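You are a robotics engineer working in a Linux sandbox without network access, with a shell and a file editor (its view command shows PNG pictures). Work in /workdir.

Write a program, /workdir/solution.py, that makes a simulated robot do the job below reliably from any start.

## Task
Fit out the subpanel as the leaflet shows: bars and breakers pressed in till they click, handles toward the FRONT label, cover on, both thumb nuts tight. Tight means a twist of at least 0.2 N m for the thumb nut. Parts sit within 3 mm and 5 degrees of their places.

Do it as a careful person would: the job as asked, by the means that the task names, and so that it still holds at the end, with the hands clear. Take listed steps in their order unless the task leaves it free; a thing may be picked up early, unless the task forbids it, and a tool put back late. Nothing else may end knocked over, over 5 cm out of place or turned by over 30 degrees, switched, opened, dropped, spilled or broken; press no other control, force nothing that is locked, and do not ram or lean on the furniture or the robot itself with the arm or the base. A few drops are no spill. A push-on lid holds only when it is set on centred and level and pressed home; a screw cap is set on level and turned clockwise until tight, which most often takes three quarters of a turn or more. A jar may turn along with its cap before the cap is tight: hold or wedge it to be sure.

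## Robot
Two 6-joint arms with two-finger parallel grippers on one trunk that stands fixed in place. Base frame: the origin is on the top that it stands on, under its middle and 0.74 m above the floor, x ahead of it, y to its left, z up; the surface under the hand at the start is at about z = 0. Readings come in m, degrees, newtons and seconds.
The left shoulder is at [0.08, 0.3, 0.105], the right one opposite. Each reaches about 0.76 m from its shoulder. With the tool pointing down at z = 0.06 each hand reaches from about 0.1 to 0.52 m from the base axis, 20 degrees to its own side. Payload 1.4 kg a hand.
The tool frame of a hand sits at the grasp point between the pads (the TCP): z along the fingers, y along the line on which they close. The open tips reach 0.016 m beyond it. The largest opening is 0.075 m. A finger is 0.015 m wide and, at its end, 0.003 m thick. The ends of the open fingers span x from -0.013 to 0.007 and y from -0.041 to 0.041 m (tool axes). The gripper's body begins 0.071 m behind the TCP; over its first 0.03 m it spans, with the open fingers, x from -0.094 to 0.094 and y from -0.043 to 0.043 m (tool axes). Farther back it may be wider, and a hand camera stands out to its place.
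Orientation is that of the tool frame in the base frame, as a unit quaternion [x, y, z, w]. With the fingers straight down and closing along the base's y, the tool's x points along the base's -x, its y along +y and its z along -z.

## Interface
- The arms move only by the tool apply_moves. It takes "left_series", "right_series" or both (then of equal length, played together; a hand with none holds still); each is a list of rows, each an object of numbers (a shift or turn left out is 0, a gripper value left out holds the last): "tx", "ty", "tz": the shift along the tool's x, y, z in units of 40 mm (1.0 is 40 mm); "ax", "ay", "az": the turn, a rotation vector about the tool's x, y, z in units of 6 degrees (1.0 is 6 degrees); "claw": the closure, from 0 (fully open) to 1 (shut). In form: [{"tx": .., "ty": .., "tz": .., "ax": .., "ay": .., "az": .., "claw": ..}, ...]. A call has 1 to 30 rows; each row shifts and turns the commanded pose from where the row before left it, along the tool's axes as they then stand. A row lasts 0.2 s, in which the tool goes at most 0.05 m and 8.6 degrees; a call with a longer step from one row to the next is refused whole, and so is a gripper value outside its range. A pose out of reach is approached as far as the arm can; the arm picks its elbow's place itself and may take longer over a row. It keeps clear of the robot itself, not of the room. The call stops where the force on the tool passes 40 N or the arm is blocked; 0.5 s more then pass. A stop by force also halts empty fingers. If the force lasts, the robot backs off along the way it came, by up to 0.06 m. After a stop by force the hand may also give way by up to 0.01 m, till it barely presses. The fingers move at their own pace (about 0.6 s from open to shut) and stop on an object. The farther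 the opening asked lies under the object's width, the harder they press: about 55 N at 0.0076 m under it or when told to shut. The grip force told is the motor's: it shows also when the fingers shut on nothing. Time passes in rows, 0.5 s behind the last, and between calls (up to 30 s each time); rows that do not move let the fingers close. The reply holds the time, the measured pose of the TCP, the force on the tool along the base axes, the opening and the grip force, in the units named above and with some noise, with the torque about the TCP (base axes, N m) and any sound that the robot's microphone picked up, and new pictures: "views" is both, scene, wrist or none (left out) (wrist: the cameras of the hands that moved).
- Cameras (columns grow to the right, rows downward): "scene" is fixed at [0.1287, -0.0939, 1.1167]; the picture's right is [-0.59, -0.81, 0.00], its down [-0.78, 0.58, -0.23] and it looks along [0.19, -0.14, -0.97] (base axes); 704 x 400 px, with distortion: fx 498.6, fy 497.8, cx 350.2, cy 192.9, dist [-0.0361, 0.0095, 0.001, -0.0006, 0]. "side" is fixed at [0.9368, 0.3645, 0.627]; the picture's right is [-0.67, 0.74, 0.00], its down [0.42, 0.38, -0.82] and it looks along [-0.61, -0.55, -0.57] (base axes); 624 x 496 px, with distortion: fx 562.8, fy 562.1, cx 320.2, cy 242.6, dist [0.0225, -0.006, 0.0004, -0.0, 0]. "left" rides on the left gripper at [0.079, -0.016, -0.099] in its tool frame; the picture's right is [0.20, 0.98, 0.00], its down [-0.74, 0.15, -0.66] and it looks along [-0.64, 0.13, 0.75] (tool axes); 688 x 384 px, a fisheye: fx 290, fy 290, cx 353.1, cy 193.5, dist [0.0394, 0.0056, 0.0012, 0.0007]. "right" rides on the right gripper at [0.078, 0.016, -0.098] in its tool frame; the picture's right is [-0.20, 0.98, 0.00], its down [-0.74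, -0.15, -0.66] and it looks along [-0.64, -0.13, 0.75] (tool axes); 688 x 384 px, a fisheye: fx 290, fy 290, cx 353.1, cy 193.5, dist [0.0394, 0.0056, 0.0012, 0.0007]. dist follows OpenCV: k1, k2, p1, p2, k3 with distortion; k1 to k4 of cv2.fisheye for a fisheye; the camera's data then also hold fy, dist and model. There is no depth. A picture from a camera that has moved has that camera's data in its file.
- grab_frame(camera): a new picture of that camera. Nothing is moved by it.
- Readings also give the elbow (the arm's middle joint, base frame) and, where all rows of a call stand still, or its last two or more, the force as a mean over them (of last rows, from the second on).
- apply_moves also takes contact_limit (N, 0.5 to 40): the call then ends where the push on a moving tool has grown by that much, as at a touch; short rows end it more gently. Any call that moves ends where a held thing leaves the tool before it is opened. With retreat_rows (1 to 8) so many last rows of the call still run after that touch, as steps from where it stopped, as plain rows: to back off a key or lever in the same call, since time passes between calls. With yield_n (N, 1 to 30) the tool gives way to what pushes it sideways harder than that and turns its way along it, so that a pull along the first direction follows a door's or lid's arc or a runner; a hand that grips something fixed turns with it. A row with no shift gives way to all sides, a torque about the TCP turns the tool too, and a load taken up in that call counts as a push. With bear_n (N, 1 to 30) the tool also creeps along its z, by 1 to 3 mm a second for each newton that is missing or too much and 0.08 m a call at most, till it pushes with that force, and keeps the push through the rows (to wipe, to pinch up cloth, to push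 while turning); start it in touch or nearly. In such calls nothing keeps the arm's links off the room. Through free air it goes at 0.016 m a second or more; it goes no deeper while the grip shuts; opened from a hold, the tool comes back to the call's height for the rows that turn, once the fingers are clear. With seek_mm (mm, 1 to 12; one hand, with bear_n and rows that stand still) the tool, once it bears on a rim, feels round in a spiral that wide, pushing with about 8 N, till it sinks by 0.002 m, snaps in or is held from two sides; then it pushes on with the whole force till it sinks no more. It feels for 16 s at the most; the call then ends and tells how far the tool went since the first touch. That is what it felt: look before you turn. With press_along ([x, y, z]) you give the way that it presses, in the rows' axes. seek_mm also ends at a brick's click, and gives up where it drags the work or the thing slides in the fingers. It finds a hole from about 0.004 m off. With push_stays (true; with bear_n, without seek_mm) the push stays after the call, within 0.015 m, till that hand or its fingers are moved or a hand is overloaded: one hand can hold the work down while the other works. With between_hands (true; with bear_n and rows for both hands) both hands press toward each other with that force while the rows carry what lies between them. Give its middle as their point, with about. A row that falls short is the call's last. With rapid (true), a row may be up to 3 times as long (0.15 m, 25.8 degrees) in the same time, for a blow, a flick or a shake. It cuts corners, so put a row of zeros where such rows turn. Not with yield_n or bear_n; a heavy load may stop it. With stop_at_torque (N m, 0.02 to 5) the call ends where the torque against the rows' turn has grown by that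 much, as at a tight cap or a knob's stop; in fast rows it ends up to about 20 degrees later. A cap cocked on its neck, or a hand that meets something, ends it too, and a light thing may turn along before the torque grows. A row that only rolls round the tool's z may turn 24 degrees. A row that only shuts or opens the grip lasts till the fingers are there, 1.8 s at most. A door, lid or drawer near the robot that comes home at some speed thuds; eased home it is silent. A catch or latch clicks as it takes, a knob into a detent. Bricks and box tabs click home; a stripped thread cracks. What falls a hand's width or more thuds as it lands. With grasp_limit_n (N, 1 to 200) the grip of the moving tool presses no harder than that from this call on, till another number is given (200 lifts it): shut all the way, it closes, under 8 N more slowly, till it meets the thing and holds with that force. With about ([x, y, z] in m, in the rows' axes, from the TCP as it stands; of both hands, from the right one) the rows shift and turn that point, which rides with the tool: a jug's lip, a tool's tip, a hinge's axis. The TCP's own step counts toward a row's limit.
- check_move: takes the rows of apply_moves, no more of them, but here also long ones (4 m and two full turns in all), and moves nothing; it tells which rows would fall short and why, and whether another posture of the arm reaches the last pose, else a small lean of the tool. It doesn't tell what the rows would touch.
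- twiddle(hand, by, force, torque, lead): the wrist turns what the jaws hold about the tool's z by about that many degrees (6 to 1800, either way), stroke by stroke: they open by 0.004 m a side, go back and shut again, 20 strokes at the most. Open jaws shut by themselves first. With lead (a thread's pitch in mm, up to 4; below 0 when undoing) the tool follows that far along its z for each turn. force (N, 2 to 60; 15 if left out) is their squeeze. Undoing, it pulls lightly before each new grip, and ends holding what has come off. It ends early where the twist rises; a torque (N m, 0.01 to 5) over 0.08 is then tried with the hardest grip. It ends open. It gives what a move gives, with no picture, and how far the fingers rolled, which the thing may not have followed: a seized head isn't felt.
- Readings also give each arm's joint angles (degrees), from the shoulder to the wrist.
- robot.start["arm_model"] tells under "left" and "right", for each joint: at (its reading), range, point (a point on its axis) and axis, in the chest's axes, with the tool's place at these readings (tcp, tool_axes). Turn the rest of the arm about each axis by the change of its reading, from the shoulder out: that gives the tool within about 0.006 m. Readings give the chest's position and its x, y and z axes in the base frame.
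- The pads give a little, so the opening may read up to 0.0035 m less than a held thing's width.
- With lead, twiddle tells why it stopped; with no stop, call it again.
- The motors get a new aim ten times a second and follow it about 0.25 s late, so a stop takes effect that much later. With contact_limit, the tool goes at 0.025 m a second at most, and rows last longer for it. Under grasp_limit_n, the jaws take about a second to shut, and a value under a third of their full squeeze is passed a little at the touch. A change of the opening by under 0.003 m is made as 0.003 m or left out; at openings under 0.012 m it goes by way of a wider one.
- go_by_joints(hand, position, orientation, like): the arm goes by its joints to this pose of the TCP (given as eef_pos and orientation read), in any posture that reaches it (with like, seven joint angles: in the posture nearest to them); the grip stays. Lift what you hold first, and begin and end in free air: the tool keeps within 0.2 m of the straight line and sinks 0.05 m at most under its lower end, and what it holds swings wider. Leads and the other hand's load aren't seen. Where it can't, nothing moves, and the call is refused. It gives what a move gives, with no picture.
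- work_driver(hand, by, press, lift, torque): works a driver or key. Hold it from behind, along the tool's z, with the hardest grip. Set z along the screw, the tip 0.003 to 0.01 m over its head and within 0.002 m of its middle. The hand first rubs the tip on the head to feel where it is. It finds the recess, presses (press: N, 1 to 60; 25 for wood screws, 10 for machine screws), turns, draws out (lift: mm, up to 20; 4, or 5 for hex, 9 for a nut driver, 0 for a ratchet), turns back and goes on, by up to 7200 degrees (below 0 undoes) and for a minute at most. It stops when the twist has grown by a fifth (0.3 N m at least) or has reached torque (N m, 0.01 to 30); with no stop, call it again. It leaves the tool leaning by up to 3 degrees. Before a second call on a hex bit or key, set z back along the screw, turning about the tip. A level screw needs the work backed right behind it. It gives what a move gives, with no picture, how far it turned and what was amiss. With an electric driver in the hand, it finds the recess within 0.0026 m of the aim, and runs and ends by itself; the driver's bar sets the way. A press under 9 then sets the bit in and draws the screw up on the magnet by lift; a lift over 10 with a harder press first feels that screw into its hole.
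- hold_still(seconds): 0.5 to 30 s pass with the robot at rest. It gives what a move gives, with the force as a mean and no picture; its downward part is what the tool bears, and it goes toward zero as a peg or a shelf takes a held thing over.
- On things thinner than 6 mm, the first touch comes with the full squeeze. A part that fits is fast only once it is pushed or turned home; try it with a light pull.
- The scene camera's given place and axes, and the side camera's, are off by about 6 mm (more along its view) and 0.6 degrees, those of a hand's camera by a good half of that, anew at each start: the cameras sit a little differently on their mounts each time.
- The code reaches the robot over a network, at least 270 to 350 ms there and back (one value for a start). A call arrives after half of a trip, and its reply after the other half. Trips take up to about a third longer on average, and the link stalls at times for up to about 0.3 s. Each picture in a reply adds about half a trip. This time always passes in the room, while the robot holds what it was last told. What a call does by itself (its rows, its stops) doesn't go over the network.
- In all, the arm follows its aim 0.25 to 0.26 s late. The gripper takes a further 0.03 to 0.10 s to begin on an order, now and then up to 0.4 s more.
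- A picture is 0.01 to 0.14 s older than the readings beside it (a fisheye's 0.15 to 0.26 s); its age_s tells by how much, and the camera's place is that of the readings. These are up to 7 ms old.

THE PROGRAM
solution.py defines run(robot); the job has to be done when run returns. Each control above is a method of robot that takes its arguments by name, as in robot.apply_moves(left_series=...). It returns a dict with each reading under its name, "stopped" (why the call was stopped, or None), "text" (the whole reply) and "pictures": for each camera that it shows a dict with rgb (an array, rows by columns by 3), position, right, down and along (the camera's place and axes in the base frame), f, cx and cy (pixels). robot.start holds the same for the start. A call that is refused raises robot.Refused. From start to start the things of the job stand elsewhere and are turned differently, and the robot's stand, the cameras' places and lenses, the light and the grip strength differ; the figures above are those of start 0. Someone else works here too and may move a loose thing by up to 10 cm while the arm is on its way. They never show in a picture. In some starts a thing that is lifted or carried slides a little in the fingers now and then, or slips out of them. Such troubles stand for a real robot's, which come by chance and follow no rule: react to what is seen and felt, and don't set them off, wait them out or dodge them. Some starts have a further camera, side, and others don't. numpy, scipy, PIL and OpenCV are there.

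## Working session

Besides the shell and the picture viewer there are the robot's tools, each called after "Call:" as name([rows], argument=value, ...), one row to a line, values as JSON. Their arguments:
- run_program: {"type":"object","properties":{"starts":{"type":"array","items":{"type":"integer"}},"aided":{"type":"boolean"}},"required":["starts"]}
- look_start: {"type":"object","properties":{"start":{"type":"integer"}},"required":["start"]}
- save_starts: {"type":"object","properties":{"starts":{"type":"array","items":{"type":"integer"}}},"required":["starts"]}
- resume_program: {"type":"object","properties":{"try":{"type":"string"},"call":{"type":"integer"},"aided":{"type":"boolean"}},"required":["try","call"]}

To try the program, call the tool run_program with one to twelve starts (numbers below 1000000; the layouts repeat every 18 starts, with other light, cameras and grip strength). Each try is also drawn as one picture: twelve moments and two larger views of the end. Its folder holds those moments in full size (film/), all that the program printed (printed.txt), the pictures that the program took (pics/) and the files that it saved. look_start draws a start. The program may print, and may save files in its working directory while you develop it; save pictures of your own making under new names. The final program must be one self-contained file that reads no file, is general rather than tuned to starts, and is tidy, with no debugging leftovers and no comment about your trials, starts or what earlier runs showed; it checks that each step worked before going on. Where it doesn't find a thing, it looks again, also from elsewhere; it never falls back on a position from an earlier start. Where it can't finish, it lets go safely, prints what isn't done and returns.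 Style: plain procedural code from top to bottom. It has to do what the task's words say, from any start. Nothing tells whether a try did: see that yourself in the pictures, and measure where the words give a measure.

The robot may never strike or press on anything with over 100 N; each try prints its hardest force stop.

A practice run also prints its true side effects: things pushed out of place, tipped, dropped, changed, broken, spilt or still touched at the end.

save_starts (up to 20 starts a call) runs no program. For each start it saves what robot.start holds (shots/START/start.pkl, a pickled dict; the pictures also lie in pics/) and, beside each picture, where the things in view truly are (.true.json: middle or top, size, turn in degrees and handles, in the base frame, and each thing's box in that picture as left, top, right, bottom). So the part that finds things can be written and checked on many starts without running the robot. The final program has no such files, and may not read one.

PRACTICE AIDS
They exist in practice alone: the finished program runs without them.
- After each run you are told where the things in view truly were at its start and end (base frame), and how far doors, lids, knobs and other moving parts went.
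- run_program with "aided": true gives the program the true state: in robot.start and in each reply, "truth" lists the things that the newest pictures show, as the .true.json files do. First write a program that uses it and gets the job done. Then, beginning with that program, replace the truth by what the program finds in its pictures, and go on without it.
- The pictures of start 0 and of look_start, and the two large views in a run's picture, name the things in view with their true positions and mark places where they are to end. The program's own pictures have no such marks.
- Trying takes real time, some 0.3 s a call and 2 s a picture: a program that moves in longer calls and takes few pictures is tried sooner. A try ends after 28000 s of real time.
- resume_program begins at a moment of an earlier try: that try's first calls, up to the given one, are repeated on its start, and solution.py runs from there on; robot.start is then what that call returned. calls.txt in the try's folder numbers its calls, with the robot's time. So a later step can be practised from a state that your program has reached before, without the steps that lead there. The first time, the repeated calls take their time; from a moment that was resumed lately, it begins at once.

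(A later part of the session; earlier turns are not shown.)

```bash
cd /workdir && cat src/80_handling.py
```

```text
# ---------------------------------------------------------------- picking up and setting down

FULL_GRIP = 200


def confirm(robot, arm, wanted):
    """Look, and make sure that these things are where they are thought to be."""
    for _ in range(2):
        picture, fits = look(robot, arm, wanted)
        strays = [thing for thing, fit in zip(wanted, fits) if not (fit and fit["good"])]
        if not strays:
            return picture
    if not is_held(strays[0]) and not strays[0]["seated"]:
        lose(strays[0])
    raise Setback(f"the {strays[0]['kind']} part is not seen where it should be")


def settle_on(robot, arm, goal):
    """Go down the last stretch to a pose, and make up for it if the arm comes to rest a little off it."""
    glide(robot, arm, goal, 0.006, load=UNLOADED)
    miss = (where(arm) - goal)[:3, 3]
    if 0.0015 < miss[Z] < 0.007 or 0.003 < norm(miss) < 0.009:
        glide(robot, arm, shift(*-miss * 0.8) @ goal, 0.006, load=UNLOADED)
    if apart(where(arm), goal)[0] > 0.007:
        raise Setback("the fingers did not get round the part")


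def close_on(robot, arm, part, grasp):
    """Shut the fingers on a part, which centres it between them, and check by their opening that they have it."""
    send(robot, arm, [], claw=1.0, still=2, grasp_limit_n=FULL_GRIP)
    if not -0.005 < arm["width"] - grasp["width"] < 0.004:
        raise Setback(f"the fingers did not close on the {part['kind']} part as they should")
    twist = to_twist(inv(where(arm) @ PINCH) @ where(part) @ grasp["pose"] @ PINCH)
    pose = PINCH @ from_twist(twist * (1, 0, 1, not is_thin(grasp), 1, 0)) @ inv(grasp["pose"] @ PINCH)
    part["taken from"] = where(part)
    reset_frame(part, arm, pose, about_tcp(pose, 1.5, 0.4, 1.5, 1.5 + abs(np.degrees(twist[3])) / 3, 2, 0.4))
    arm.update(holds=part, grasp=grasp, latched=False)


def open_up(robot, arm, gap, parent=None):
    """Let go; the part then rests on the table, or in its parent."""
    part, arm["holds"] = arm["holds"], None
    reset_frame(part, parent, inv(where(parent)) @ where(part), spread(1.5, 1.5, 1.5, 1.5, 1.5, 1.5))
    send(robot, arm, [], claw=claw_for(arm["width"] + gap), still=2, grasp_limit_n=FULL_GRIP)


def recognise(picture, camera, part):
    """Make sure, from close by, of a breaker's colour and of the way its handle points."""
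    kind, turn = identify(compare(picture, camera, [part]), part["kind"], relative(part, camera)[0])
    if (kind, turn) != (part["kind"], 0):
        pose = where(part) @ spin(Z, turn)
        part.update(kind=kind, shape=SHAPES[kind])
        reset_frame(part, None, pose, on_table(pose, 3, 3))
        raise Setback("a breaker is not of the colour, or not the way round, that it seemed")


def pick(robot, plan):
    """Fetch a part as planned, looking at it from above, from near by and in the fingers."""
    arm, part, grasp = plan["arm"], plan["part"], plan["grasp"]
    part["failures"].append((arm["hand"], grasp["number"]))
    take_turn(robot, arm)
    goal = where(part) @ plan["approach"]
    clear = -headroom(widen(height_map(), 0.012), goal[None], hand_points(arm["hand"], grasp["opening"]))[0] + 0.012
    travel(robot, arm, goal, max(clear, 0.045), claw=claw_for(grasp["opening"]), grasp_limit_n=FULL_GRIP)
    picture = confirm(robot, arm, [part])
    if part["kind"] in PAINT:
        recognise(picture, cameras[arm["hand"]], part)
    top_side = where(part)[:3, Z] * (1, 1, 0)  # a part that lies is come at from here, clear of its shoulders
    top_side -= goal[:3, Y] * (top_side @ goal[:3, Y])
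    for rise in (0.04, 0.018, 0.018, 0.018)[int(clear < 0.06):]:
        hover(robot, arm, shift(*0.01 * top_side) @ where(part) @ plan["approach"], rise)
        confirm(robot, arm, [part])
        if rise < 0.02 and norm((where(arm) - where(part) @ plan["approach"])[:2, 3] - 0.01 * top_side[:2]) < 0.005:
            break
    settle_on(robot, arm, where(part) @ plan["approach"])
    close_on(robot, arm, part, grasp)
    lift(robot, arm, 0.03)
    look(robot, arm, [part])
    part["failures"].clear()


def hover(robot, arm, goal, rise):
    """Move the tool straight to so much above a pose."""
    joints = raised(arm, goal, rise)
    if joints is None:
        raise Setback("a pose is out of reach")
    move(robot, arm, joints, 0.012)


def rest_on_table(part):
    """Take it that a part which was let go has settled into the stance nearest to its pose."""
    pose = where(part)
    stance = max(STANCES[part["kind"]], key=lambda s: s[Z, :3] @ pose[Z, :3])
    pose = levelled(pose, stance)
    reset_frame(part, None, pose, on_table(pose, 2, 0.01 if is_round(part["kind"], pose) else 3))


def set_down(robot, arm, pose):
    """Set the held part on the table in this pose and check that it stays so."""
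    part = arm["holds"]
    travel(robot, arm, pose @ inv(part["pose"]), 0.025)
    look(robot, arm, [part])
    glide(robot, arm, shift(z=0.006) @ pose @ inv(part["pose"]), 0.008)
    glide(robot, arm, pose @ inv(part["pose"]), 0.004, load=2.5 * DOWNWARD)
    move(robot, arm, arm["joints"], load=UNLOADED)
    open_up(robot, arm, 0.018)
    rest_on_table(part)
    lift(robot, arm, 0.04)
    confirm(robot, arm, [part])


# ---------------------------------------------------------------- fitting the parts in

def tool_for(arm, pose):
    """The tool's pose, or poses, that give the held part this pose in the enclosure."""
    return where(enclosure()) @ pose @ inv(arm["holds"]["pose"])


def offset_from(part, pose):
    """The twist from a pose in the enclosure to a part, in the enclosure's axes."""
    at = shift(*pose[:3, 3])
    return to_twist(inv(where(enclosure()) @ at) @ where(part) @ inv(pose) @ at)


def line_up(robot, arm, pose, rises, tolerance):
    """Bring the held part down over a pose in the enclosure, looking at both at each of these heights."""
    part = arm["holds"]
    travel(robot, arm, tool_for(arm, pose), rises[0])
    confirm(robot, arm, [part, enclosure()])
    for higher, rise in zip(rises, rises[1:]):
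        for attempt in range(4):
            if attempt:
                glide(robot, arm, tool_for(arm, shift(z=min(higher, rise + 0.012)) @ pose), 0.008)
            goal = tool_for(arm, shift(z=rise) @ pose)
            stopped = glide(robot, arm, goal, 0.005, contact_limit=22)["stopped"]
            if stopped or (where(arm) - goal)[Z, 3] > 0.007 or apart(where(arm), goal)[0] > 0.015:
                raise Setback(f"something is in the way of the {part['kind']} part")
            confirm(robot, arm, [part, enclosure()])
            miss = offset_from(part, shift(z=rise) @ pose)
            if norm(miss[:2]) + part["shape"]["radius"] * abs(miss[5]) / 2 < tolerance * (1 + attempt / 3):
                break


def bear_on(robot, arm, poses, force, point=(0, 0, 0), step=0.005):
    """Take the held part through poses in the enclosure while a point of it pushes with a force along its axes."""
    poses = np.reshape(poses, (-1, 4, 4))
    tools, base = tool_for(arm, poses), where(enclosure())
    force = np.tile(base[:3, :3] @ force, (len(poses), 1))
    levers = transform(base @ poses, [point])[:, 0] - tools[:, :3, 3]
    return move(robot, arm, joints_for(arm, tools), step, load=np.c_[force, np.cross(levers, force)], still=1)


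def press_home(robot, arm, tool, forces):
    """Push down at a pose of the tool, harder and harder, till a click is heard."""
    for force in forces:
        if arm["latched"] or move(robot, arm, joints_for(arm, tool), 0.006, load=force * DOWNWARD, still=1)["stopped"]:
            break
    move(robot, arm, joints_for(arm, tool), 0.008, load=3 * DOWNWARD)


def fit_breaker(robot, arm, goal):
    """Set a breaker on its blade, then press on its shoulders: fingers that still held it could lever it off again."""
    part, pose = arm["holds"], goal["pose"]
    line_up(robot, arm, goal["aside"] @ pose, (0.075, 0.06, 0.02), 0.0014)
    glide(robot, arm, tool_for(arm, goal["aside"] @ pose), 0.004, load=UNLOADED)
    for force in (4, 9, 14):
        bear_on(robot, arm, pose, (0, 0, -force))
        if offset_from(part, pose)[Z] < 0.0025:
            break
    else:
        raise Setback(f"the {part['kind']} breaker does not go onto its blade")
    bear_on(robot, arm, pose, (0, 0, -1))
    flip = 180 * (part["pose"][Y, Y] < 0)
    open_up(robot, arm, 0.008, enclosure())
    tool = where(enclosure()) @ pose @ shift(z=0.04 + FINGERTIP) @ spin(Z, flip) @ DOWN
    glide(robot, arm, tool, 0.004, load=UNLOADED)
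    press_home(robot, arm, tool, (14, 22, 29, 36, 42, 48))


def fit_bar(robot, arm, goal):
    """The pockets leave no play, so one corner goes in first, is slid against their walls, and the rest follows."""
    pitch, roll, corner = BAR_PITCH, BAR_ROLL, transform(goal["turn"], BAR_CORNER * goal["corner"])
    line_up(robot, arm, tipped(goal, pitch, roll, (0.0035, 0.003, 0)), (0.04, 0.02, 0.009), 0.0015)
    glide(robot, arm, tool_for(arm, tipped(goal, pitch, roll, (0.0035, 0.003, 0.0015))), 0.004, load=UNLOADED)
    stages = [([tipped(goal, pitch, roll, (0, 0.003, 0.002))], (4, 0, 1), corner),
              ([tipped(goal, pitch, roll, (0, 0.001, 0.001))], (2, 3.5, 3), corner),
              ([tipped(goal, pitch * k / 3, roll, (0, 0.001, 0.001)) for k in (2, 1, 0)], (3, 2.5, 3), corner / 2),
              ([tipped(goal, 0, roll * k / 3) for k in (3, 2, 1, 0)], (1, 1.5, 6), (0, 0, 0))]
    for poses, force, point in stages:
        bear_on(robot, arm, poses, force * (goal["corner"] - (0, 0, 1)), point)
    press_home(robot, arm, tool_for(arm, goal["pose"]), (10, 16, 24))
    if not arm["latched"]:
        raise Setback(f"the {arm['holds']['kind']} bar did not click in")
    open_up(robot, arm, 0.009, enclosure())


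def fit_cover(robot, arm, goal):
    """Lower the cover over the studs and the breakers' noses, rocking it a little so that it doesn't jam."""
    part, pose = arm["holds"], goal["aside"] @ goal["pose"]
    line_up(robot, arm, pose, (0.05, 0.036, 0.02), 0.001)
    glide(robot, arm, tool_for(arm, shift(z=0.008) @ pose), 0.004, load=UNLOADED)
    rocking = [shift(z=0.004) @ pose @ spin(X, a) @ spin(Y, b / 2) @ spin(Z, (a + b) / 3) for a, b in circle(2, 6)]
    bear_on(robot, arm, [*rocking, *rocking, goal["pose"]], (0, 0, -3))
    if offset_from(part, goal["pose"])[Z] > 0.006:
        raise Setback("the cover does not go over its studs")
    move(robot, arm, arm["joints"], load=UNLOADED)
    open_up(robot, arm, 0.013, enclosure())
    reset_frame(part, enclosure(), goal["pose"], spread(1, 1, 1, 0.5, 0.3, 0.3))


def joined(shape, part, pose):
    """A shape with a part built into it."""
    return assemble(shape["solids"] + [solid(1000 * transform(pose, s["points"]), s["colour"]) for s in part["solids"]])


def fit_in(robot, arm, goal):
    """Put the held part into its seat, let go, and look whether it sits there."""
    part, seat, pose = arm["holds"], goal["seat"], goal["pose"]
    {"cover": fit_cover, "brass": fit_bar, "silver": fit_bar}.get(seat["kind"], fit_breaker)(robot, arm, goal)
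    lift(robot, arm, 0.04)
    look(robot, arm, [part, enclosure()])
    miss = offset_from(part, pose)
    astray = max(norm(miss[:3]) / 0.003, part["shape"]["radius"] * norm(miss[3:]) / 0.004) > 1
    if astray if seat["kind"] == "cover" else not arm["latched"]:
        raise Setback(f"the {part['kind']} part does not sit in its place")
    SHAPES["enclosure"] = joined(SHAPES["enclosure"], part["shape"], pose)
    seat.update(part=part, done=True)
    part["seated"] = True
    if seat["kind"] != "cover":
        enclosure()["shape"] = SHAPES["enclosure"]
        things[:] = [thing for thing in things if thing is not part]


# ---------------------------------------------------------------- the thumb nuts

NUT_GRASP = GRASPS["nut"][0]
NUT_PERCH = 0.0065  # how high over its seat a nut rests before its thread has taken


def around_stud(arm, seat, start, end):
    """Joint readings that roll the fingers round a nut, clockwise from above, between two angles of the last joint."""
    axis = where(enclosure()) @ shift(*seat["pose"][:2, 3], seat["part"]["pose"][Z, 3])
    joints = joints_for(arm, axis @ spin(Z, np.arange(360.0, -360, -4)) @ NUT_GRASP["pose"])
    within = room_in_joints(joints) > 1
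    if not within.any():
        raise Setback("a nut is out of reach")
    first = np.where(within, np.abs(joints[:, 5] - start), np.inf)[:90].argmin()
    return joints[first:first + max(np.argmax((joints[first:, 5] > end) | ~within[first:]), 1)]


def start_nut(robot, arm, goal):
    """Set the held nut on its stud, give it a first turn, and try with a light pull that it has taken."""
    nut, seat, pose = arm["holds"], goal["seat"], goal["aside"] @ goal["pose"]
    perched = shift(z=NUT_PERCH) @ pose
    line_up(robot, arm, pose, (0.045, 0.028, 0.016), 0.001)
    glide(robot, arm, tool_for(arm, shift(z=-0.001) @ perched), 0.004, load=UNLOADED)
    bear_on(robot, arm, perched, (0, 0, -4))
    bear_on(robot, arm, perched @ spin(Z, -np.arange(0.0, 121, 5)), (0, 0, -5), step=0.03)
    bear_on(robot, arm, shift(z=0.004) @ perched @ spin(Z, -120), (0, 0, 3))
    confirm(robot, arm, [nut, enclosure()])
    miss = offset_from(nut, goal["pose"])
    if miss[Z] > NUT_PERCH + 0.002 or norm(miss[:2]) > 0.003:
        raise Setback("the nut did not take on its stud")
    move(robot, arm, arm["joints"], load=UNLOADED)
    open_up(robot, arm, 0.012, enclosure())
    reset_frame(nut, enclosure(), seat["pose"] @ shift(z=miss[Z]), spread(0.3, 0.3, 1, 0.3, 0.3, 0.01))
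    nut["seated"], seat["part"] = True, nut


def return_to_nut(robot, seat):
    """Bring the open fingers of the better placed arm round a nut that is on its stud. Returns that arm."""
    nut = seat["part"]
    arm = min(arms.values(), key=lambda a: abs(norm(where(nut)[:2, 3] - shoulder(a["hand"])[:2]) - 0.27))
    take_turn(robot, arm)
    for rise in (0.04, 0.018):
        goal = tool_at(arm, around_stud(arm, seat, 0, 0)[0])
        travel(robot, arm, goal, rise, claw=claw_for(0.04), grasp_limit_n=FULL_GRIP)
        confirm(robot, arm, [nut, enclosure()])
    settle_on(robot, arm, tool_at(arm, around_stud(arm, seat, 0, 0)[0]))
    return arm


def twist_tight(robot, arm, stroke):
    """Go through a stroke in small steps, and tell whether the twist has grown to well over what counts as tight."""
    twists = [0.0]
    for joints in stroke:
        reply = move(robot, arm, joints, 0.01, load=2 * DOWNWARD, still=2)
        twists.append(reply[arm["hand"] + "_wrist_torque"][Z])
        if min(twists[-2:]) > 0.42 or min(twists[-5:]) > 0.3:
            return True
    return False


def tighten(robot, arm, seat):
    """Run a nut down its stud with a light grip, stroke by stroke; once it resists, twist it on with a hard one."""
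    nut, resists = seat["part"], False
    for _ in range(30):
        move(robot, arm, around_stud(arm, seat, -100, arm["joints"][5])[::-1], 0.03)
        loosen(nut, spread(0.1, 0.1, 0.8, 0.1, 0.1, 0.01))
        confirm(robot, arm, [nut])
        stroke = around_stud(arm, seat, -100, 90)
        send(robot, arm, [], claw=1.0, still=1, grasp_limit_n=FULL_GRIP if resists else 12)
        if resists:
            seat["done"] = twist_tight(robot, arm, stroke[1:13]) and offset_from(nut, seat["pose"])[Z] < 0.002
            resists = False
        else:
            resists = bool(move(robot, arm, stroke, 0.03, load=2 * DOWNWARD, stop_at_torque=0.12)["stopped"])
        if resists or seat["done"]:
            move(robot, arm, arm["joints"], load=UNLOADED)
        send(robot, arm, [], claw=claw_for(0.037), still=2, grasp_limit_n=FULL_GRIP)
        if seat["done"]:
            lift(robot, arm, 0.03)
            return
    raise Setback("a nut does not get tight")
```

```bash
cd /workdir && cat src/70_survey.py src/60_grasps.py
```

```text
# ---------------------------------------------------------------- surveying the table

PARKED = np.array([130.0, 10.0, 78.0, 65.0, 0.0, 0.0])
UNSEEN_HEIGHT = 0.15


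def parked_joints(arm):
    return PARKED * (SIDE[arm["hand"]], 1, 1, 1, 1, 1)


def is_parked(arm):
    return np.abs(arm["joints"] - parked_joints(arm)).max() < 15


def park(robot, arm):
    """Fold an arm up and swing it aside, out of the other's way and out of the scene camera's sight."""
    if not is_parked(arm):
        travel(robot, arm, tool_at(arm, parked_joints(arm)))


def take_turn(robot, arm):
    """Clear the table for one arm."""
    for other in arms.values():
        if other is not arm:
            park(robot, other)


def map_clutter(view):
    """Heights to keep above: over what the scene picture shows but no known thing explains, and over the robot's feet."""
    spots = MAP_CORNER + CELL * np.stack(np.indices(MAP_SIZE), -1)
    numbers = pixel_numbers(view, np.pad(spots, ((0, 0), (0, 0), (0, 1))))
    shown, known = view["shown"][numbers], (view["body"] >= 0)[numbers]
    odd = (np.maximum(view["odd"], busy(view))[numbers] > 0.75) & (spots[..., X] > 0.07)
    near_half = np.abs(spots[:, 0, X] - 0.2) < 0.25
    bare = (known | (misfit(view["seen"], np.multiply(TABLE, 1.3)) < 0.3)[numbers]) & shown
    rows = np.flatnonzero(bare[near_half].sum(0) > 0.5 * shown[near_half].sum(0))
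    odd[:, :rows.min() + 5] = odd[:, rows.max() - 5:] = False
    odd &= widen(known.astype(np.uint8), 0.014) == 0
    _, pieces, sizes, _ = cv2.connectedComponentsWithStats(odd.astype(np.uint8))
    odd &= (sizes[:, cv2.CC_STAT_AREA] * CELL ** 2 > 1.5e-4)[pieces]
    solid_parts = 1 - widen(1 - widen(odd.astype(np.uint8), 0.026), 0.026)
    inward = cv2.distanceTransform(solid_parts, cv2.DIST_L2, 3) * CELL
    heights = np.minimum(0.09 + 1.5 * inward, 0.3) * solid_parts
    heights = np.maximum(heights, UNSEEN_HEIGHT * (~shown & (spots[..., X] > 0.25)))
    feet = [np.c_[circle(0.06, 12) + POLE, np.full(12, 0.6)]]
    for hand in SIDE:
        feet += [np.c_[circle(0.03, 12) + shoulder(hand)[:2], np.full(12, 0.14)],
                 box((0, 90), 300 * SIDE[hand] + np.array([-105, 105]), (0, 12), BLACK)["points"]]
    room["fixed"] = np.maximum(heights, draw_blocks(feet)).astype(np.float32)
    _, _, sizes, middles = cv2.connectedComponentsWithStats(solid_parts)
    view["specks"] = MAP_CORNER + CELL * middles[sizes[:, 2:4].max(1) * CELL < 0.13, ::-1]


def overview(robot):
    """Park both arms and take in the whole table from the scene camera."""
    for arm in arms.values():
        park(robot, arm)
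    picture = robot.grab_frame(camera="scene")["pictures"]["scene"]
    for thing in things:
        if not thing["lost"]:
            sight(picture, cameras["scene"], thing)
    view = compare(picture, cameras["scene"])
    find(view, ["enclosure"], places_around((0.35, 0), (0.3, 0.65), 0.01))
    find(view, ["cover"], places_around((0.35, 0), (0.3, 0.65), 0.005))
    map_clutter(view)
    return view


def viewpoint(arm, place, roll):
    """A clear pose of the tool that aims at a place from about a hand's length, as upright as can be; or None."""
    points = load_points(arm, 0.075)
    outward = place[:2] - shoulder(arm["hand"])[:2]
    heading = spin(Z, np.degrees(np.arctan2(outward[1], outward[0])))
    leans, turns, gaps = (a.ravel() for a in np.meshgrid(np.arange(0.0, 56, 4), (0, -30, 30, -60, 60), (0.11, 0.14, 0.18)))
    poses = shift(*place[:2], 0.02) @ heading @ spin(Y, -leans) @ spin(Z, roll + turns) @ DOWN @ shift(z=-gaps)
    joints = joints_for(arm, poses)
    clear = headroom(widen(height_map(), 0.025), poses, points) > 0.015
    clear &= self_clearance(arm, joints, points) > 0.02
    cost = np.where(clear & (room_in_joints(joints) > 2), leans + np.abs(turns) / 3 + 200 * gaps, np.inf)
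    return poses[cost.argmin()] if np.isfinite(cost.min()) else None


def visit(robot, arm, place, roll):
    """Take a picture of a place with a hand's camera; None if the arm can't get there."""
    pose = viewpoint(arm, place, roll)
    if pose is None or find_way(arm, pose) is None:
        return None
    take_turn(robot, arm)
    travel(robot, arm, pose, claw=None if arm["holds"] else 0.0)
    return look(robot, arm)[0]


def inspect(robot, place, roll):
    """Look for missing things around a place with a hand's camera."""
    for arm in sorted(arms.values(), key=lambda a: norm(place - shoulder(a["hand"])[:2])):
        picture = visit(robot, arm, place, roll)
        if picture:
            find(compare(picture, cameras[arm["hand"]]), missing_kinds(), places_around(place, 0.15, 0.004))
            return


def calibrate(robot):
    """Let each arm see the enclosure from three sides, which tells the filter how that arm errs."""
    for hand, arm in arms.items():
        for along, roll in ((0.1, 0), (0.05, 60), (0.12, -60)):
            visit(robot, arm, transform(where(enclosure()), (-SIDE[hand] * along, 0, 0)), roll)


def list_leads(view, comb):
    """Places worth a look, the likeliest first, each with the kind expected there or None.

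    They are where the scene picture suggests a missing thing, where one was lost and, to comb the table, everywhere.
    """
    middle = where(enclosure())[:2, 3] if enclosure() else np.array([0.3, -0.1])
    guesses = all_guesses(view, missing_kinds(), places_around((0.33, 0), (0.28, 0.7), 0.005))
    last_seen = [(where(t)[:2, 3], t["kind"]) for t in things if t["lost"] and not t["seated"]]
    leads = [(g["pose"][:2, 3], g["kind"], g["score"]) for g in guesses]
    leads += [(place, None, 1.0) for place in view["specks"]] + [(place, kind, 0.2) for place, kind in last_seen]
    if comb:
        leads += [(place, None, 0.8 * ~view["shown"][pixel_numbers(view, [[*place, 0.0]])[0]])
                  for place in places_around(middle + (0.05, 0.06), (0.19, 0.42), 0.125)]
    doubts = [3 * max(norm(place - middle), 0.33) - score - any(norm(place - p) < 0.13 for p, _ in last_seen)
              + 0.5 * sum(norm(place - p) < 0.07 for p in room["in vain"]) for place, _, score in leads]
    return [leads[k][:2] for k in np.argsort(doubts)]


def survey(robot):
    """Find whatever is missing: follow the scene camera's leads with a hand's camera, then comb the table."""
    for part in loose_parts():
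        part["lost"] = not is_held(part) and not any(s["kind"] == part["kind"] and not s["part"] for s in seats)
    view = overview(robot)
    if enclosure() and not room["calibrated"]:
        calibrate(robot)
        room["calibrated"] = True
    for attempt, roll in enumerate((0, 60, -60)):
        if not missing_kinds():
            break
        visited = []
        for place, kind in list_leads(view, comb=attempt > 0):
            missing, known = missing_kinds(), [where(part)[:2, 3] for part in loose_parts()]
            fresh = all(norm(place - p) > 0.07 for p in visited) and all(norm(place - p) > 0.03 for p in known)
            if fresh and len(visited) < 10 + 8 * attempt and (kind in missing if kind else missing):
                inspect(robot, place, roll)
                visited.append(place)
                if missing_kinds() == missing:
                    room["in vain"].append(place)
        view = overview(robot)
    room["surveyed"] = True


# ---------------------------------------------------------------- grasps and seats

FINGERTIP = 0.0156
BARS = ("brass", "silver")


def depth_inside(shape, points):
    """How deep the deepest of the points lies in a shape; negative if all are outside."""
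    return max(-(points @ s["planes"][:, :3].T + s["planes"][:, 3]).max(1).min() for s in shape["solids"])


def grasps_about(kind, pinch, width, tilts, depths, final=-1):
    """Grasps that close along the y axis of a frame in the part, tilted about it, each as deep as it may go.

    Those tilted by no more than final will do to set the part into its seat.
    """
    grasps, opening = [], min(width + 0.017, 0.075)
    fingers = hand_points("right", opening)
    for tilt, flip in itertools.product(tilts, (0, 180)):
        for depth in depths if abs(tilt) < 20 or kind in PAINT else depths[-1:]:
            pose = pinch @ spin(Y, tilt) @ spin(Z, flip) @ DOWN @ shift(z=depth / 1000 - FINGERTIP)
            if depth_inside(SHAPES[kind], transform(pose, fingers)) < -0.0019:
                grasps.append({"pose": pose, "width": width, "opening": opening, "final": abs(tilt) <= final,
                               "steep": abs(tilt) > 15})
                break
    return grasps


def grasps_for(kind):
    steep = [s * t for s in (-1, 1) for t in (10, 20, 30, 36, 42, 48, 55)]
    if kind in PAINT:
        width = 2 * SHAPES[kind]["points"][:, X].max()
        nose = grasps_about(kind, shift(z=0.0505), 0.044, [0, *steep, -70, 70, -90, 90], (8, 7, 6, 5, 4), 0)
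        for grasp in nose[:2]:  # higher and off the middle, so that the fingers' flare clears the next breaker
            grasp["pose"] = grasp["pose"] @ shift(0.0035, 0, -0.0015)
        flanks = grasps_about(kind, shift(z=0.03) @ spin(Z, 90), width, range(-180, 180, 45), (6,))
        for s, (y, height) in itertools.product((-1, 1), ((0.014, 0.056), (0.0315, 0.04), (-0.0315, 0.04))):
            pinch = shift(s * (width / 2 - 0.0118), y, height / 2) @ spin(X, 90) @ spin(Y, s * 90)
            flanks += grasps_about(kind, pinch, height, (0, -25, 25), (5,))
        return nose + flanks
    if kind == "nut":
        return [grasp for turn in range(0, 180, 30) for grasp in grasps_about(
            kind, shift(z=0.01) @ spin(Z, turn), 0.025, (0, -12, 12, -24, 24, -45, 45, -135, 135, 180), (5, 3), 0)]
    if kind == "cover":
        return [grasp for y in (-0.0585, 0.0585)
                for grasp in grasps_about(kind, shift(0, y, 0.011), 0.012, (0,), (5,), 0)]
    return (grasps_about(kind, shift(z=0.009), 0.01, [0, *steep, -140, 140, 180], (4, 2), 30)
            + grasps_about(kind, shift(0.0055, 0, 0.0082) @ spin(X, 90), 0.0165,
                           [side + t for side in (0, 180) for t in (0, *steep)], (3, 0)))


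def list_seats():
    """Where each part belongs in the enclosure, in the order of the leaflet's steps."""
    places = [("brass", 0, shift(-0.03, -0.062, 0.0302)), ("silver", 0, shift(0.03, 0.062, 0.0302))]
    slots = 0
    for colour in BREAKER_ROW:
        wide = 2 if colour == "green" else 1
        places.append((colour, 1, shift((slots + wide / 2 - 6) * SLOT_PITCH / 1000, 0, 0.01)))
        slots += wide
    places += [("cover", 2, shift(z=0.052)), ("nut", 3, shift(-0.15, -0.064, 0.055)), ("nut", 3, shift(0.15, 0.064, 0.055))]
    return [{"kind": kind, "step": step, "pose": pose, "part": None, "done": False, "failures": []}
            for kind, step, pose in places]


GRASPS = {kind: [{**grasp, "number": number} for number, grasp in enumerate(grasps_for(kind))]
          for kind in SHAPES if kind != "enclosure"}
```

```bash
cd /workdir && cat src/65_finding.py
```

```text
# ---------------------------------------------------------------- finding things

POLE = np.array([-0.02, 0.0])


def stances_for(kind):
    """The poses in which a thing can rest on the table, the usual ones first."""
    turns = [np.eye(4)]
    if kind in PAINT:
        turns += [spin(Y, 90), spin(Y, -90), spin(X, 90), spin(X, -90)]
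    elif kind in BARS:
        turns += [spin(X, 90), spin(X, 180), spin(Y, 90), spin(Y, -90)]
    elif kind == "nut":
        turns += [spin(X, 180), spin(X, 90)]
    corners = [transform(turn, SHAPES[kind]["points"]) for turn in turns]
    return [shift(*-(c.max(0) + c.min(0))[:2] / 2, -c[:, Z].min()) @ turn for turn, c in zip(turns, corners)]


def levelled(pose, stance):
    """The pose flat on the table, in this stance, that is nearest to a pose."""
    level = pose @ inv(stance)
    return shift(*level[:2, 3]) @ spin(Z, np.degrees(np.arctan2(level[1, 0], level[0, 0]))) @ stance


def is_round(kind, pose):
    """Whether a thing that rests so looks the same however it is turned on the table."""
    return kind == "nut" and abs(pose[Z, Z]) > 0.7


STANCES = {kind: stances_for(kind) for kind in SHAPES}


def misfit(seen, colour):
    """From 0 to 1: how unlike a colour, in light or shade, are the colours seen (relative to the table's)."""
    wanted = np.asarray(colour, np.float32) / np.float32(TABLE)
    light, wanted_light = seen.mean(-1, keepdims=True), wanted.mean(-1, keepdims=True)
    tint, wanted_tint = (seen - light) / (light + 0.15), (wanted - wanted_light) / (wanted_light + 0.15)
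    share = (tint * wanted_tint).sum(-1, keepdims=True) / ((wanted_tint ** 2).sum(-1, keepdims=True) + 1e-6)
    off_tint = norm(tint - np.clip(share, 0.55, 1.3) * wanted_tint, axis=-1)
    lighter = np.log((light + 0.1) / (wanted_light + 0.1))
    off_light = np.maximum(-lighter - 0.65, (lighter - 0.25) * (wanted_light < 0.5))[..., 0]
    return np.clip(np.maximum((off_tint - 0.08) / 0.22, off_light / 0.3), 0, 1)


def robot_spheres(camera):
    """Centres, in the camera's frame, and radii of spheres that cover the robot, save the camera's own hand."""
    spheres = [(*POLE, 0.02, 0.065)]
    for hand, arm in arms.items():
        chain = [link[:3, 3] for link in arm["parent"]["pose"] @ np.array(links(hand, arm["joints"]))]
        spheres += [(x, 0.3 * SIDE[hand] + y, 0, 0.035) for x in (0.025, 0.06) for y in np.linspace(-0.09, 0.09, 7)]
        joints = [chain[0] * (1, 1, 0), *chain[1:5]][:4 if camera["parent"] is arm else 5]
        spheres += [(*p, 0.06) for a, b in zip(joints, joints[1:]) for p in np.linspace(a, b, 7)]
        if camera["parent"] is not arm:
            spheres += [(*p, 0.025) for p in transform(where(arm), hand_points(hand, arm["width"])[::2])]
    spheres = np.array(spheres)
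    centres = transform(inv(where(camera)), spheres[:, :3])
    outside = norm(centres, axis=1) > 1.2 * spheres[:, 3]
    return centres[outside], spheres[outside, 3]


def compare(picture, camera, without=()):
    """Set a picture against what is known: for each pixel, its colour and how far that is unexplained."""
    height, width = picture["rgb"].shape[:2]
    pixels = np.stack(np.meshgrid(np.arange(width), np.arange(height)), -1).reshape(-1, 2).astype(float)
    rays, scene, eye = sight_lines(picture, pixels), scenery(camera, without), where(camera)
    depth, body, _, colour, _ = cast(scene, rays)
    places = transform(eye, rays * depth[:, None])
    shown = in_picture(picture, pixels, 1) & (np.abs(places[:, :2] - (0.4, 0)) < (0.5, 0.85)).all(1) & (body != 0) & (body != 1)
    for sphere in zip(*robot_spheres(camera)):
        shown &= ~passes_near(rays, sphere[0][None], sphere[1])[:, 0]
    colours = cv2.GaussianBlur(picture["rgb"].astype(np.float32), (0, 0), 0.7).reshape(-1, 3)
    bare = colours[shown & (body < 0) & (np.abs(places[:, :2] - (0.3, 0)) < (0.25, 0.4)).all(1)]
    bare = bare if len(bare) > 500 else colours
    low, high = np.quantile(bare.sum(1), (0.5, 0.85))
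    seen = colours / np.median(bare[(bare.sum(1) >= low) & (bare.sum(1) <= high)], 0)
    odd = misfit(seen, colour * np.where(body < 0, 1.15, 1)[:, None]) * shown
    return {"picture": picture, "camera": camera, "scene": scene, "eye": eye, "size": (height, width), "pixels": pixels,
            "rays": rays, "depth": depth, "body": body, "places": places, "shown": shown, "seen": seen, "odd": odd,
            "grain": max(1.5, 0.0035 * picture["f"] / eye[Z, 3]), "merits": {}}


def top_view(shape, stance):
    """Some points of a shape that show from above, their colours, and a ring round it at its foot and top."""
    corners = transform(stance, shape["points"])
    spots = np.random.default_rng(0).uniform(corners.min(0), corners.max(0), (1500, 3))
    eye = shift(z=3.0) @ DOWN
    rays = transform(inv(eye), spots)
    rays /= norm(rays, axis=1, keepdims=True)
    coarse = {"shape": assemble([s for s in shape["solids"] if s["radius"] > 0.006])}
    depth, body, _, colour, _ = cast({"table": inv(eye), "bodies": [(coarse, inv(eye) @ stance)]}, rays)
    chosen = []
    for paint in np.unique(colour[body == 0], axis=0):
        alike = np.flatnonzero((body == 0) & (colour == paint).all(1))
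        chosen += list(alike[:round(np.sqrt(len(alike)) * 0.8)])
    points = transform(eye, rays[chosen] * depth[chosen, None])
    border = np.array([(x, y) for x in (-1, -0.5, 0, 0.5, 1) for y in (-1, -0.5, 0, 0.5, 1) if 0.5 < abs(x * y) + max(abs(x), abs(y)) < 2])
    border = border[np.abs(border).max(1) == 1] * (corners.max(0)[:2] + 0.006)
    rings = [np.c_[border, np.full(len(border), z)] for z in (0, np.median(points[:, Z]))]
    return np.concatenate([points, *rings]), colour[chosen]


def pixel_numbers(view, points):
    """Where points of the base frame fall in a view's arrays; the corner pixel stands for all outside."""
    pixels = np.rint(project(view["picture"], transform(inv(view["eye"]), points))).astype(int)
    return np.where(in_picture(view["picture"], pixels, 1), pixels @ (1, view["size"][1]), 0)


def free_of_solids(view, margin):
    """Which pixels lie more than a margin from every known thing and from every patch of plainly odd colour."""
    taken = ((view["body"] >= 0) | (view["odd"] > 0.9) | ~view["shown"]).reshape(view["size"]).astype(np.uint8)
    taken = cv2.morphologyEx(taken, cv2.MORPH_OPEN, np.ones((int(2 * view["grain"]) | 1,) * 2))
    return cv2.dilate(taken, np.ones((int(2 * margin) | 1,) * 2)) == 0


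def busy(view):
    """From 0 to 1 for each pixel on the open table: how much fine detail it has."""
    light, grain = view["seen"].mean(1).reshape(view["size"]).astype(np.float32), view["grain"]
    soft = cv2.GaussianBlur(light, (0, 0), grain)
    detail = cv2.GaussianBlur(np.abs(light - soft) / (soft + 0.1), (0, 0), grain / 2)
    return (np.clip(detail / 0.06, 0, 1) * free_of_solids(view, 2 * grain)).ravel()


def silvery(view):
    """From 0 to 1 for each pixel on the open table: how clearly it is in a narrow streak that is bluer than around."""
    colours, grain = 150 * view["seen"].reshape(*view["size"], 3).astype(np.float32), view["grain"]
    blue = cv2.GaussianBlur(blueness(colours), (0, 0), grain / 3) * free_of_solids(view, 3)
    blue -= cv2.morphologyEx(blue, cv2.MORPH_OPEN, np.ones((int(7 * grain) | 1,) * 2))
    return (np.clip((blue - 0.01) / 0.03, 0, 1) * free_of_solids(view, 3)).ravel()


def merit(view, colour):
    """For each pixel, how much speaks for a new surface of this colour there."""
    colour = tuple(colour)
    if colour not in view["merits"]:
        news = 0.2 * busy(view) + 0.9 * silvery(view) if colour == SILVER else view["odd"]
        view["merits"][colour] = (news - 1.6 * misfit(view["seen"], colour)) * view["shown"]
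    return view["merits"][colour]


def rough_scores(view, guess, poses):
    """How well the colours seen suit a guess's top view at each of these poses: 1 at best."""
    points, colours = guess["top"]
    numbers = pixel_numbers(view, transform(poses, points).reshape(-1, 3)).reshape(len(poses), -1).T
    inside = sum(merit(view, colour)[row] for colour, row in zip(colours, numbers))
    around = np.maximum(merit(view, guess["main colour"])[numbers[len(colours):]], 0).reshape(2, -1, len(poses))
    return inside / len(guess["telling"]) - 0.8 * around.min(0).mean(0)


def guesses_for(view, kind, shape, stance, places):
    """The places and turns at which a thing in this stance might lie, judged by colour alone."""
    points, colours = top_view(shape, stance)
    telling = np.flatnonzero((misfit(colours / TABLE, TABLE) > 0.5) | (kind == "silver") & (colours == SILVER).all(1))
    anchor = telling[norm(points[telling, :2], axis=1).argmin()]
    guess = {"kind": kind, "shape": shape, "stance": stance, "top": (points, colours), "telling": telling,
             "main colour": np.median(colours[telling], 0)}
    anchors = np.c_[places, np.full(len(places), points[anchor, Z])]
    places = places[merit(view, colours[anchor])[pixel_numbers(view, anchors)] > 0.4]
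    if not len(places):
        return []
    count = 1 if is_round(kind, stance) else 72 if shape["radius"] > 0.1 else 36
    turns = spin(Z, np.arange(count) * 360 / count) @ shift(*-points[anchor, :2])
    scores = np.array([rough_scores(view, guess, shift(*places.T) @ turn) for turn in turns])
    guesses = []
    for quarter in np.array_split(np.arange(count), min(count, 4)):
        best, turn = scores[quarter].max(0), quarter[scores[quarter].argmax(0)]
        for _ in range(14):
            i = best.argmax()
            if best[i] > 0.25:
                guesses.append({**guess, "pose": shift(*places[i]) @ turns[turn[i]], "score": best[i]})
                best[norm(places - places[i], axis=1) < 0.02] = 0
    return guesses


def cover_up(view, shape, pose):
    """The pixels at which a shape with this pose in the camera would show, with its depth and colour there."""
    near = np.flatnonzero(passes_near(view["rays"], transform(pose, shape["middle"])[None], shape["radius"])[:, 0])
    depth, body, part, colour, normal = cast({**view["scene"], "bodies": [({"shape": shape}, pose)]}, view["rays"][near])
    colour[shape["radii"][part] * view["picture"]["f"] < 3 * depth] = shape["solids"][0]["colour"]
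    colour[(colour == SILVER).all(1) & (normal @ view["scene"]["table"][:3, Z] < 0.7)] = TABLE
    shows = (body == 0) & (depth < view["depth"][near]) & view["shown"][near]
    return near[shows], depth[shows], colour[shows], shows.sum() / max((body == 0).sum(), 1)


def try_guess(view, guess):
    """Fit a guess's edges, then reckon how much of the picture it explains. None if too little of it shows."""
    pose = guess["pose"] @ guess["stance"]
    turn = 0.01 if is_round(guess["kind"], pose) else 3 if guess["shape"]["radius"] > 0.1 else 6
    prior = on_table(pose, 3.5, turn) + spread(1.5, 1.5, 1.5, 0.7, 0.7, 0.7)
    fit = fit_pose(view["picture"], view["scene"], guess, inv(view["eye"]) @ pose, prior)
    if not fit:
        return None
    pixels, depth, colour, share = cover_up(view, guess["shape"], fit["pose"])
    if share < 0.65:
        return None
    wrong = misfit(view["seen"][pixels], colour)
    gains, telling = view["odd"][pixels] - wrong, misfit(colour / TABLE, TABLE)
    if guess["kind"] == "silver":
        telling = (colour == SILVER).all(1)
        gains = telling * (1.6 * np.maximum(merit(view, SILVER)[pixels], 0) - 0.6)
    return {**guess, **fit, "pixels": pixels, "depth": depth, "wrong": wrong, "gain": gains.sum(), "telling": telling.sum()}


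def is_convincing(view, found):
    """Whether a find fits well enough, the better the odder its stance, and stands clear of the known things."""
    shape, pose = found["shape"], levelled(view["eye"] @ found["pose"], found["stance"])
    needed = {"enclosure": 0.42, "cover": 0.55, "silver": 0.45}.get(found["kind"], 0.66) + 0.12 * (likelihood(found) == 0)
    if found["kind"] in ("enclosure", "cover"):
        coloured = found["wrong"].mean() < 0.35
    else:
        coloured = found["gain"] > 0.4 * found["telling"]
    core = 0.7 * shape["points"] + 0.3 * shape["middle"]
    under = map_things()[cells(transform(pose, core))]
    return found["support"] > needed and coloured and np.mean(under > 0.004) < 0.25


def identify(view, kind, pose):
    """Breakers differ only on top: the colour, and the turn from this pose in the camera, that suit the picture best."""
    options = [(kind, 0)] + [(other, turn) for other in PAINT for turn in (0, 180)
                             if kind in PAINT and (other == "green") == (kind == "green")]
    gains = []
    for other, turn in options:
        pixels, _, colour, _ = cover_up(view, SHAPES[other], pose @ spin(Z, turn))
        gains.append((view["odd"][pixels] - misfit(view["seen"][pixels], colour)).sum())
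    gains[0] += 5 + 0.002 * len(pixels)
    return options[np.argmax(gains)]


def adopt(view, found):
    """Add a find to the known things, set flat on the table, and mark its pixels as explained."""
    kind, turn = identify(view, found["kind"], found["pose"])
    pose = levelled(view["eye"] @ found["pose"], found["stance"]) @ spin(Z, turn)
    thing = next((t for t in things if t["kind"] == kind and t["lost"] and not t["seated"]), None)
    if thing is None:
        thing = new_frame(None, pose, MODEL_ERROR, kind=kind, shape=SHAPES[kind], lost=True, seated=False, failures=[])
        things.append(thing)
    reset_frame(thing, None, pose, on_table(pose, 8, 0.01 if is_round(kind, pose) else 3))
    for other in things:
        other["lost"] &= other is not thing and not (other["parent"] is thing and other["seated"])
    room["ground"].append(pose[:2, 3])
    sight(view["picture"], view["camera"], thing)
    view["scene"] = scenery(view["camera"])
    for key, values in (("odd", found["wrong"]), ("depth", found["depth"]), ("body", len(things) + 1)):
        view[key][found["pixels"]] = values
    view["merits"] = {}
    return thing


def loose_parts():
    return [t for t in things if not t["lost"] and not t["seated"] and t["kind"] != "enclosure"]


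def missing_kinds():
    """A kind for each thing of the job whose place is not known."""
    kinds = [seat["kind"] for seat in seats if not seat["part"]] + ["enclosure"] * (not enclosure())
    for part in loose_parts():
        if part["kind"] in kinds:
            kinds.remove(part["kind"])
    return kinds


def enclosure():
    return next((t for t in things if t["kind"] == "enclosure" and not t["lost"]), None)


def places_around(middle, reach, step):
    spans = [np.arange(m - r, m + r, step) for m, r in zip(middle, np.broadcast_to(reach, 2))]
    return np.stack(np.meshgrid(*spans), -1).reshape(-1, 2)


def likelihood(guess):
    """Parts mostly stand upright, sometimes lie on a side, and only seldom rest otherwise."""
    x, y, z = np.abs(guess["stance"][Z, :3])
    on_side = x if guess["kind"] in PAINT else y * (guess["kind"] in BARS)
    return 1.0 if guess["stance"][Z, Z] > 0.9 else on_side * 0.5


def may_rest(kind, stance):
    """Whether a stance is worth looking for: the odd ones once a part was lost, a bar on end only if it was left so."""
    lost = [where(thing) for thing in things if thing["lost"] and thing["kind"] == kind]
    if kind in BARS and abs(stance[Z, X]) > 0.9:
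        return any(pose[Z, :3] @ stance[Z, :3] > 0.9 for pose in lost)
    return bool(lost) or len(room["in vain"]) > 20 or likelihood({"kind": kind, "stance": stance}) > 0


def all_guesses(view, kinds, places):
    return [guess for kind in sorted(set(kinds)) for stance in STANCES[kind] if may_rest(kind, stance)
            for guess in guesses_for(view, kind, SHAPES[kind], stance, places)]


def promise(guess):
    return guess["score"] + 0.5 * likelihood(guess)


def find(view, kinds, places):
    """Look among these places for missing things of these kinds, the plainest first."""
    guesses = all_guesses(view, set(kinds) & set(missing_kinds()), places)
    for _ in range(20):
        guesses = sorted((g for g in guesses if g["kind"] in missing_kinds() and g["score"] > 0.25), key=promise, reverse=True)
        if not guesses:
            return
        reach = 0.4 * guesses[0]["shape"]["radius"] + 0.006
        near = [g for g in guesses if norm(g["pose"][:2, 3] - guesses[0]["pose"][:2, 3]) < reach]
        rivals = [g for k, g in enumerate(near) if sum(other["stance"] is g["stance"] for other in near[:k]) < 2][:8]
        guesses = [g for g in guesses if not any(g is rival for rival in rivals)]
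        finds = [found for found in (try_guess(view, rival) for rival in rivals) if found]
        size = max([len(found["pixels"]) for found in finds], default=1)
        best = max(finds, key=lambda f: f["gain"] / size + f["support"] + 0.2 * likelihood(f), default=None)
        if best and is_convincing(view, best):
            adopt(view, best)
            for guess in guesses:
                guess["score"] = rough_scores(view, guess, guess["pose"][None])[0]
```

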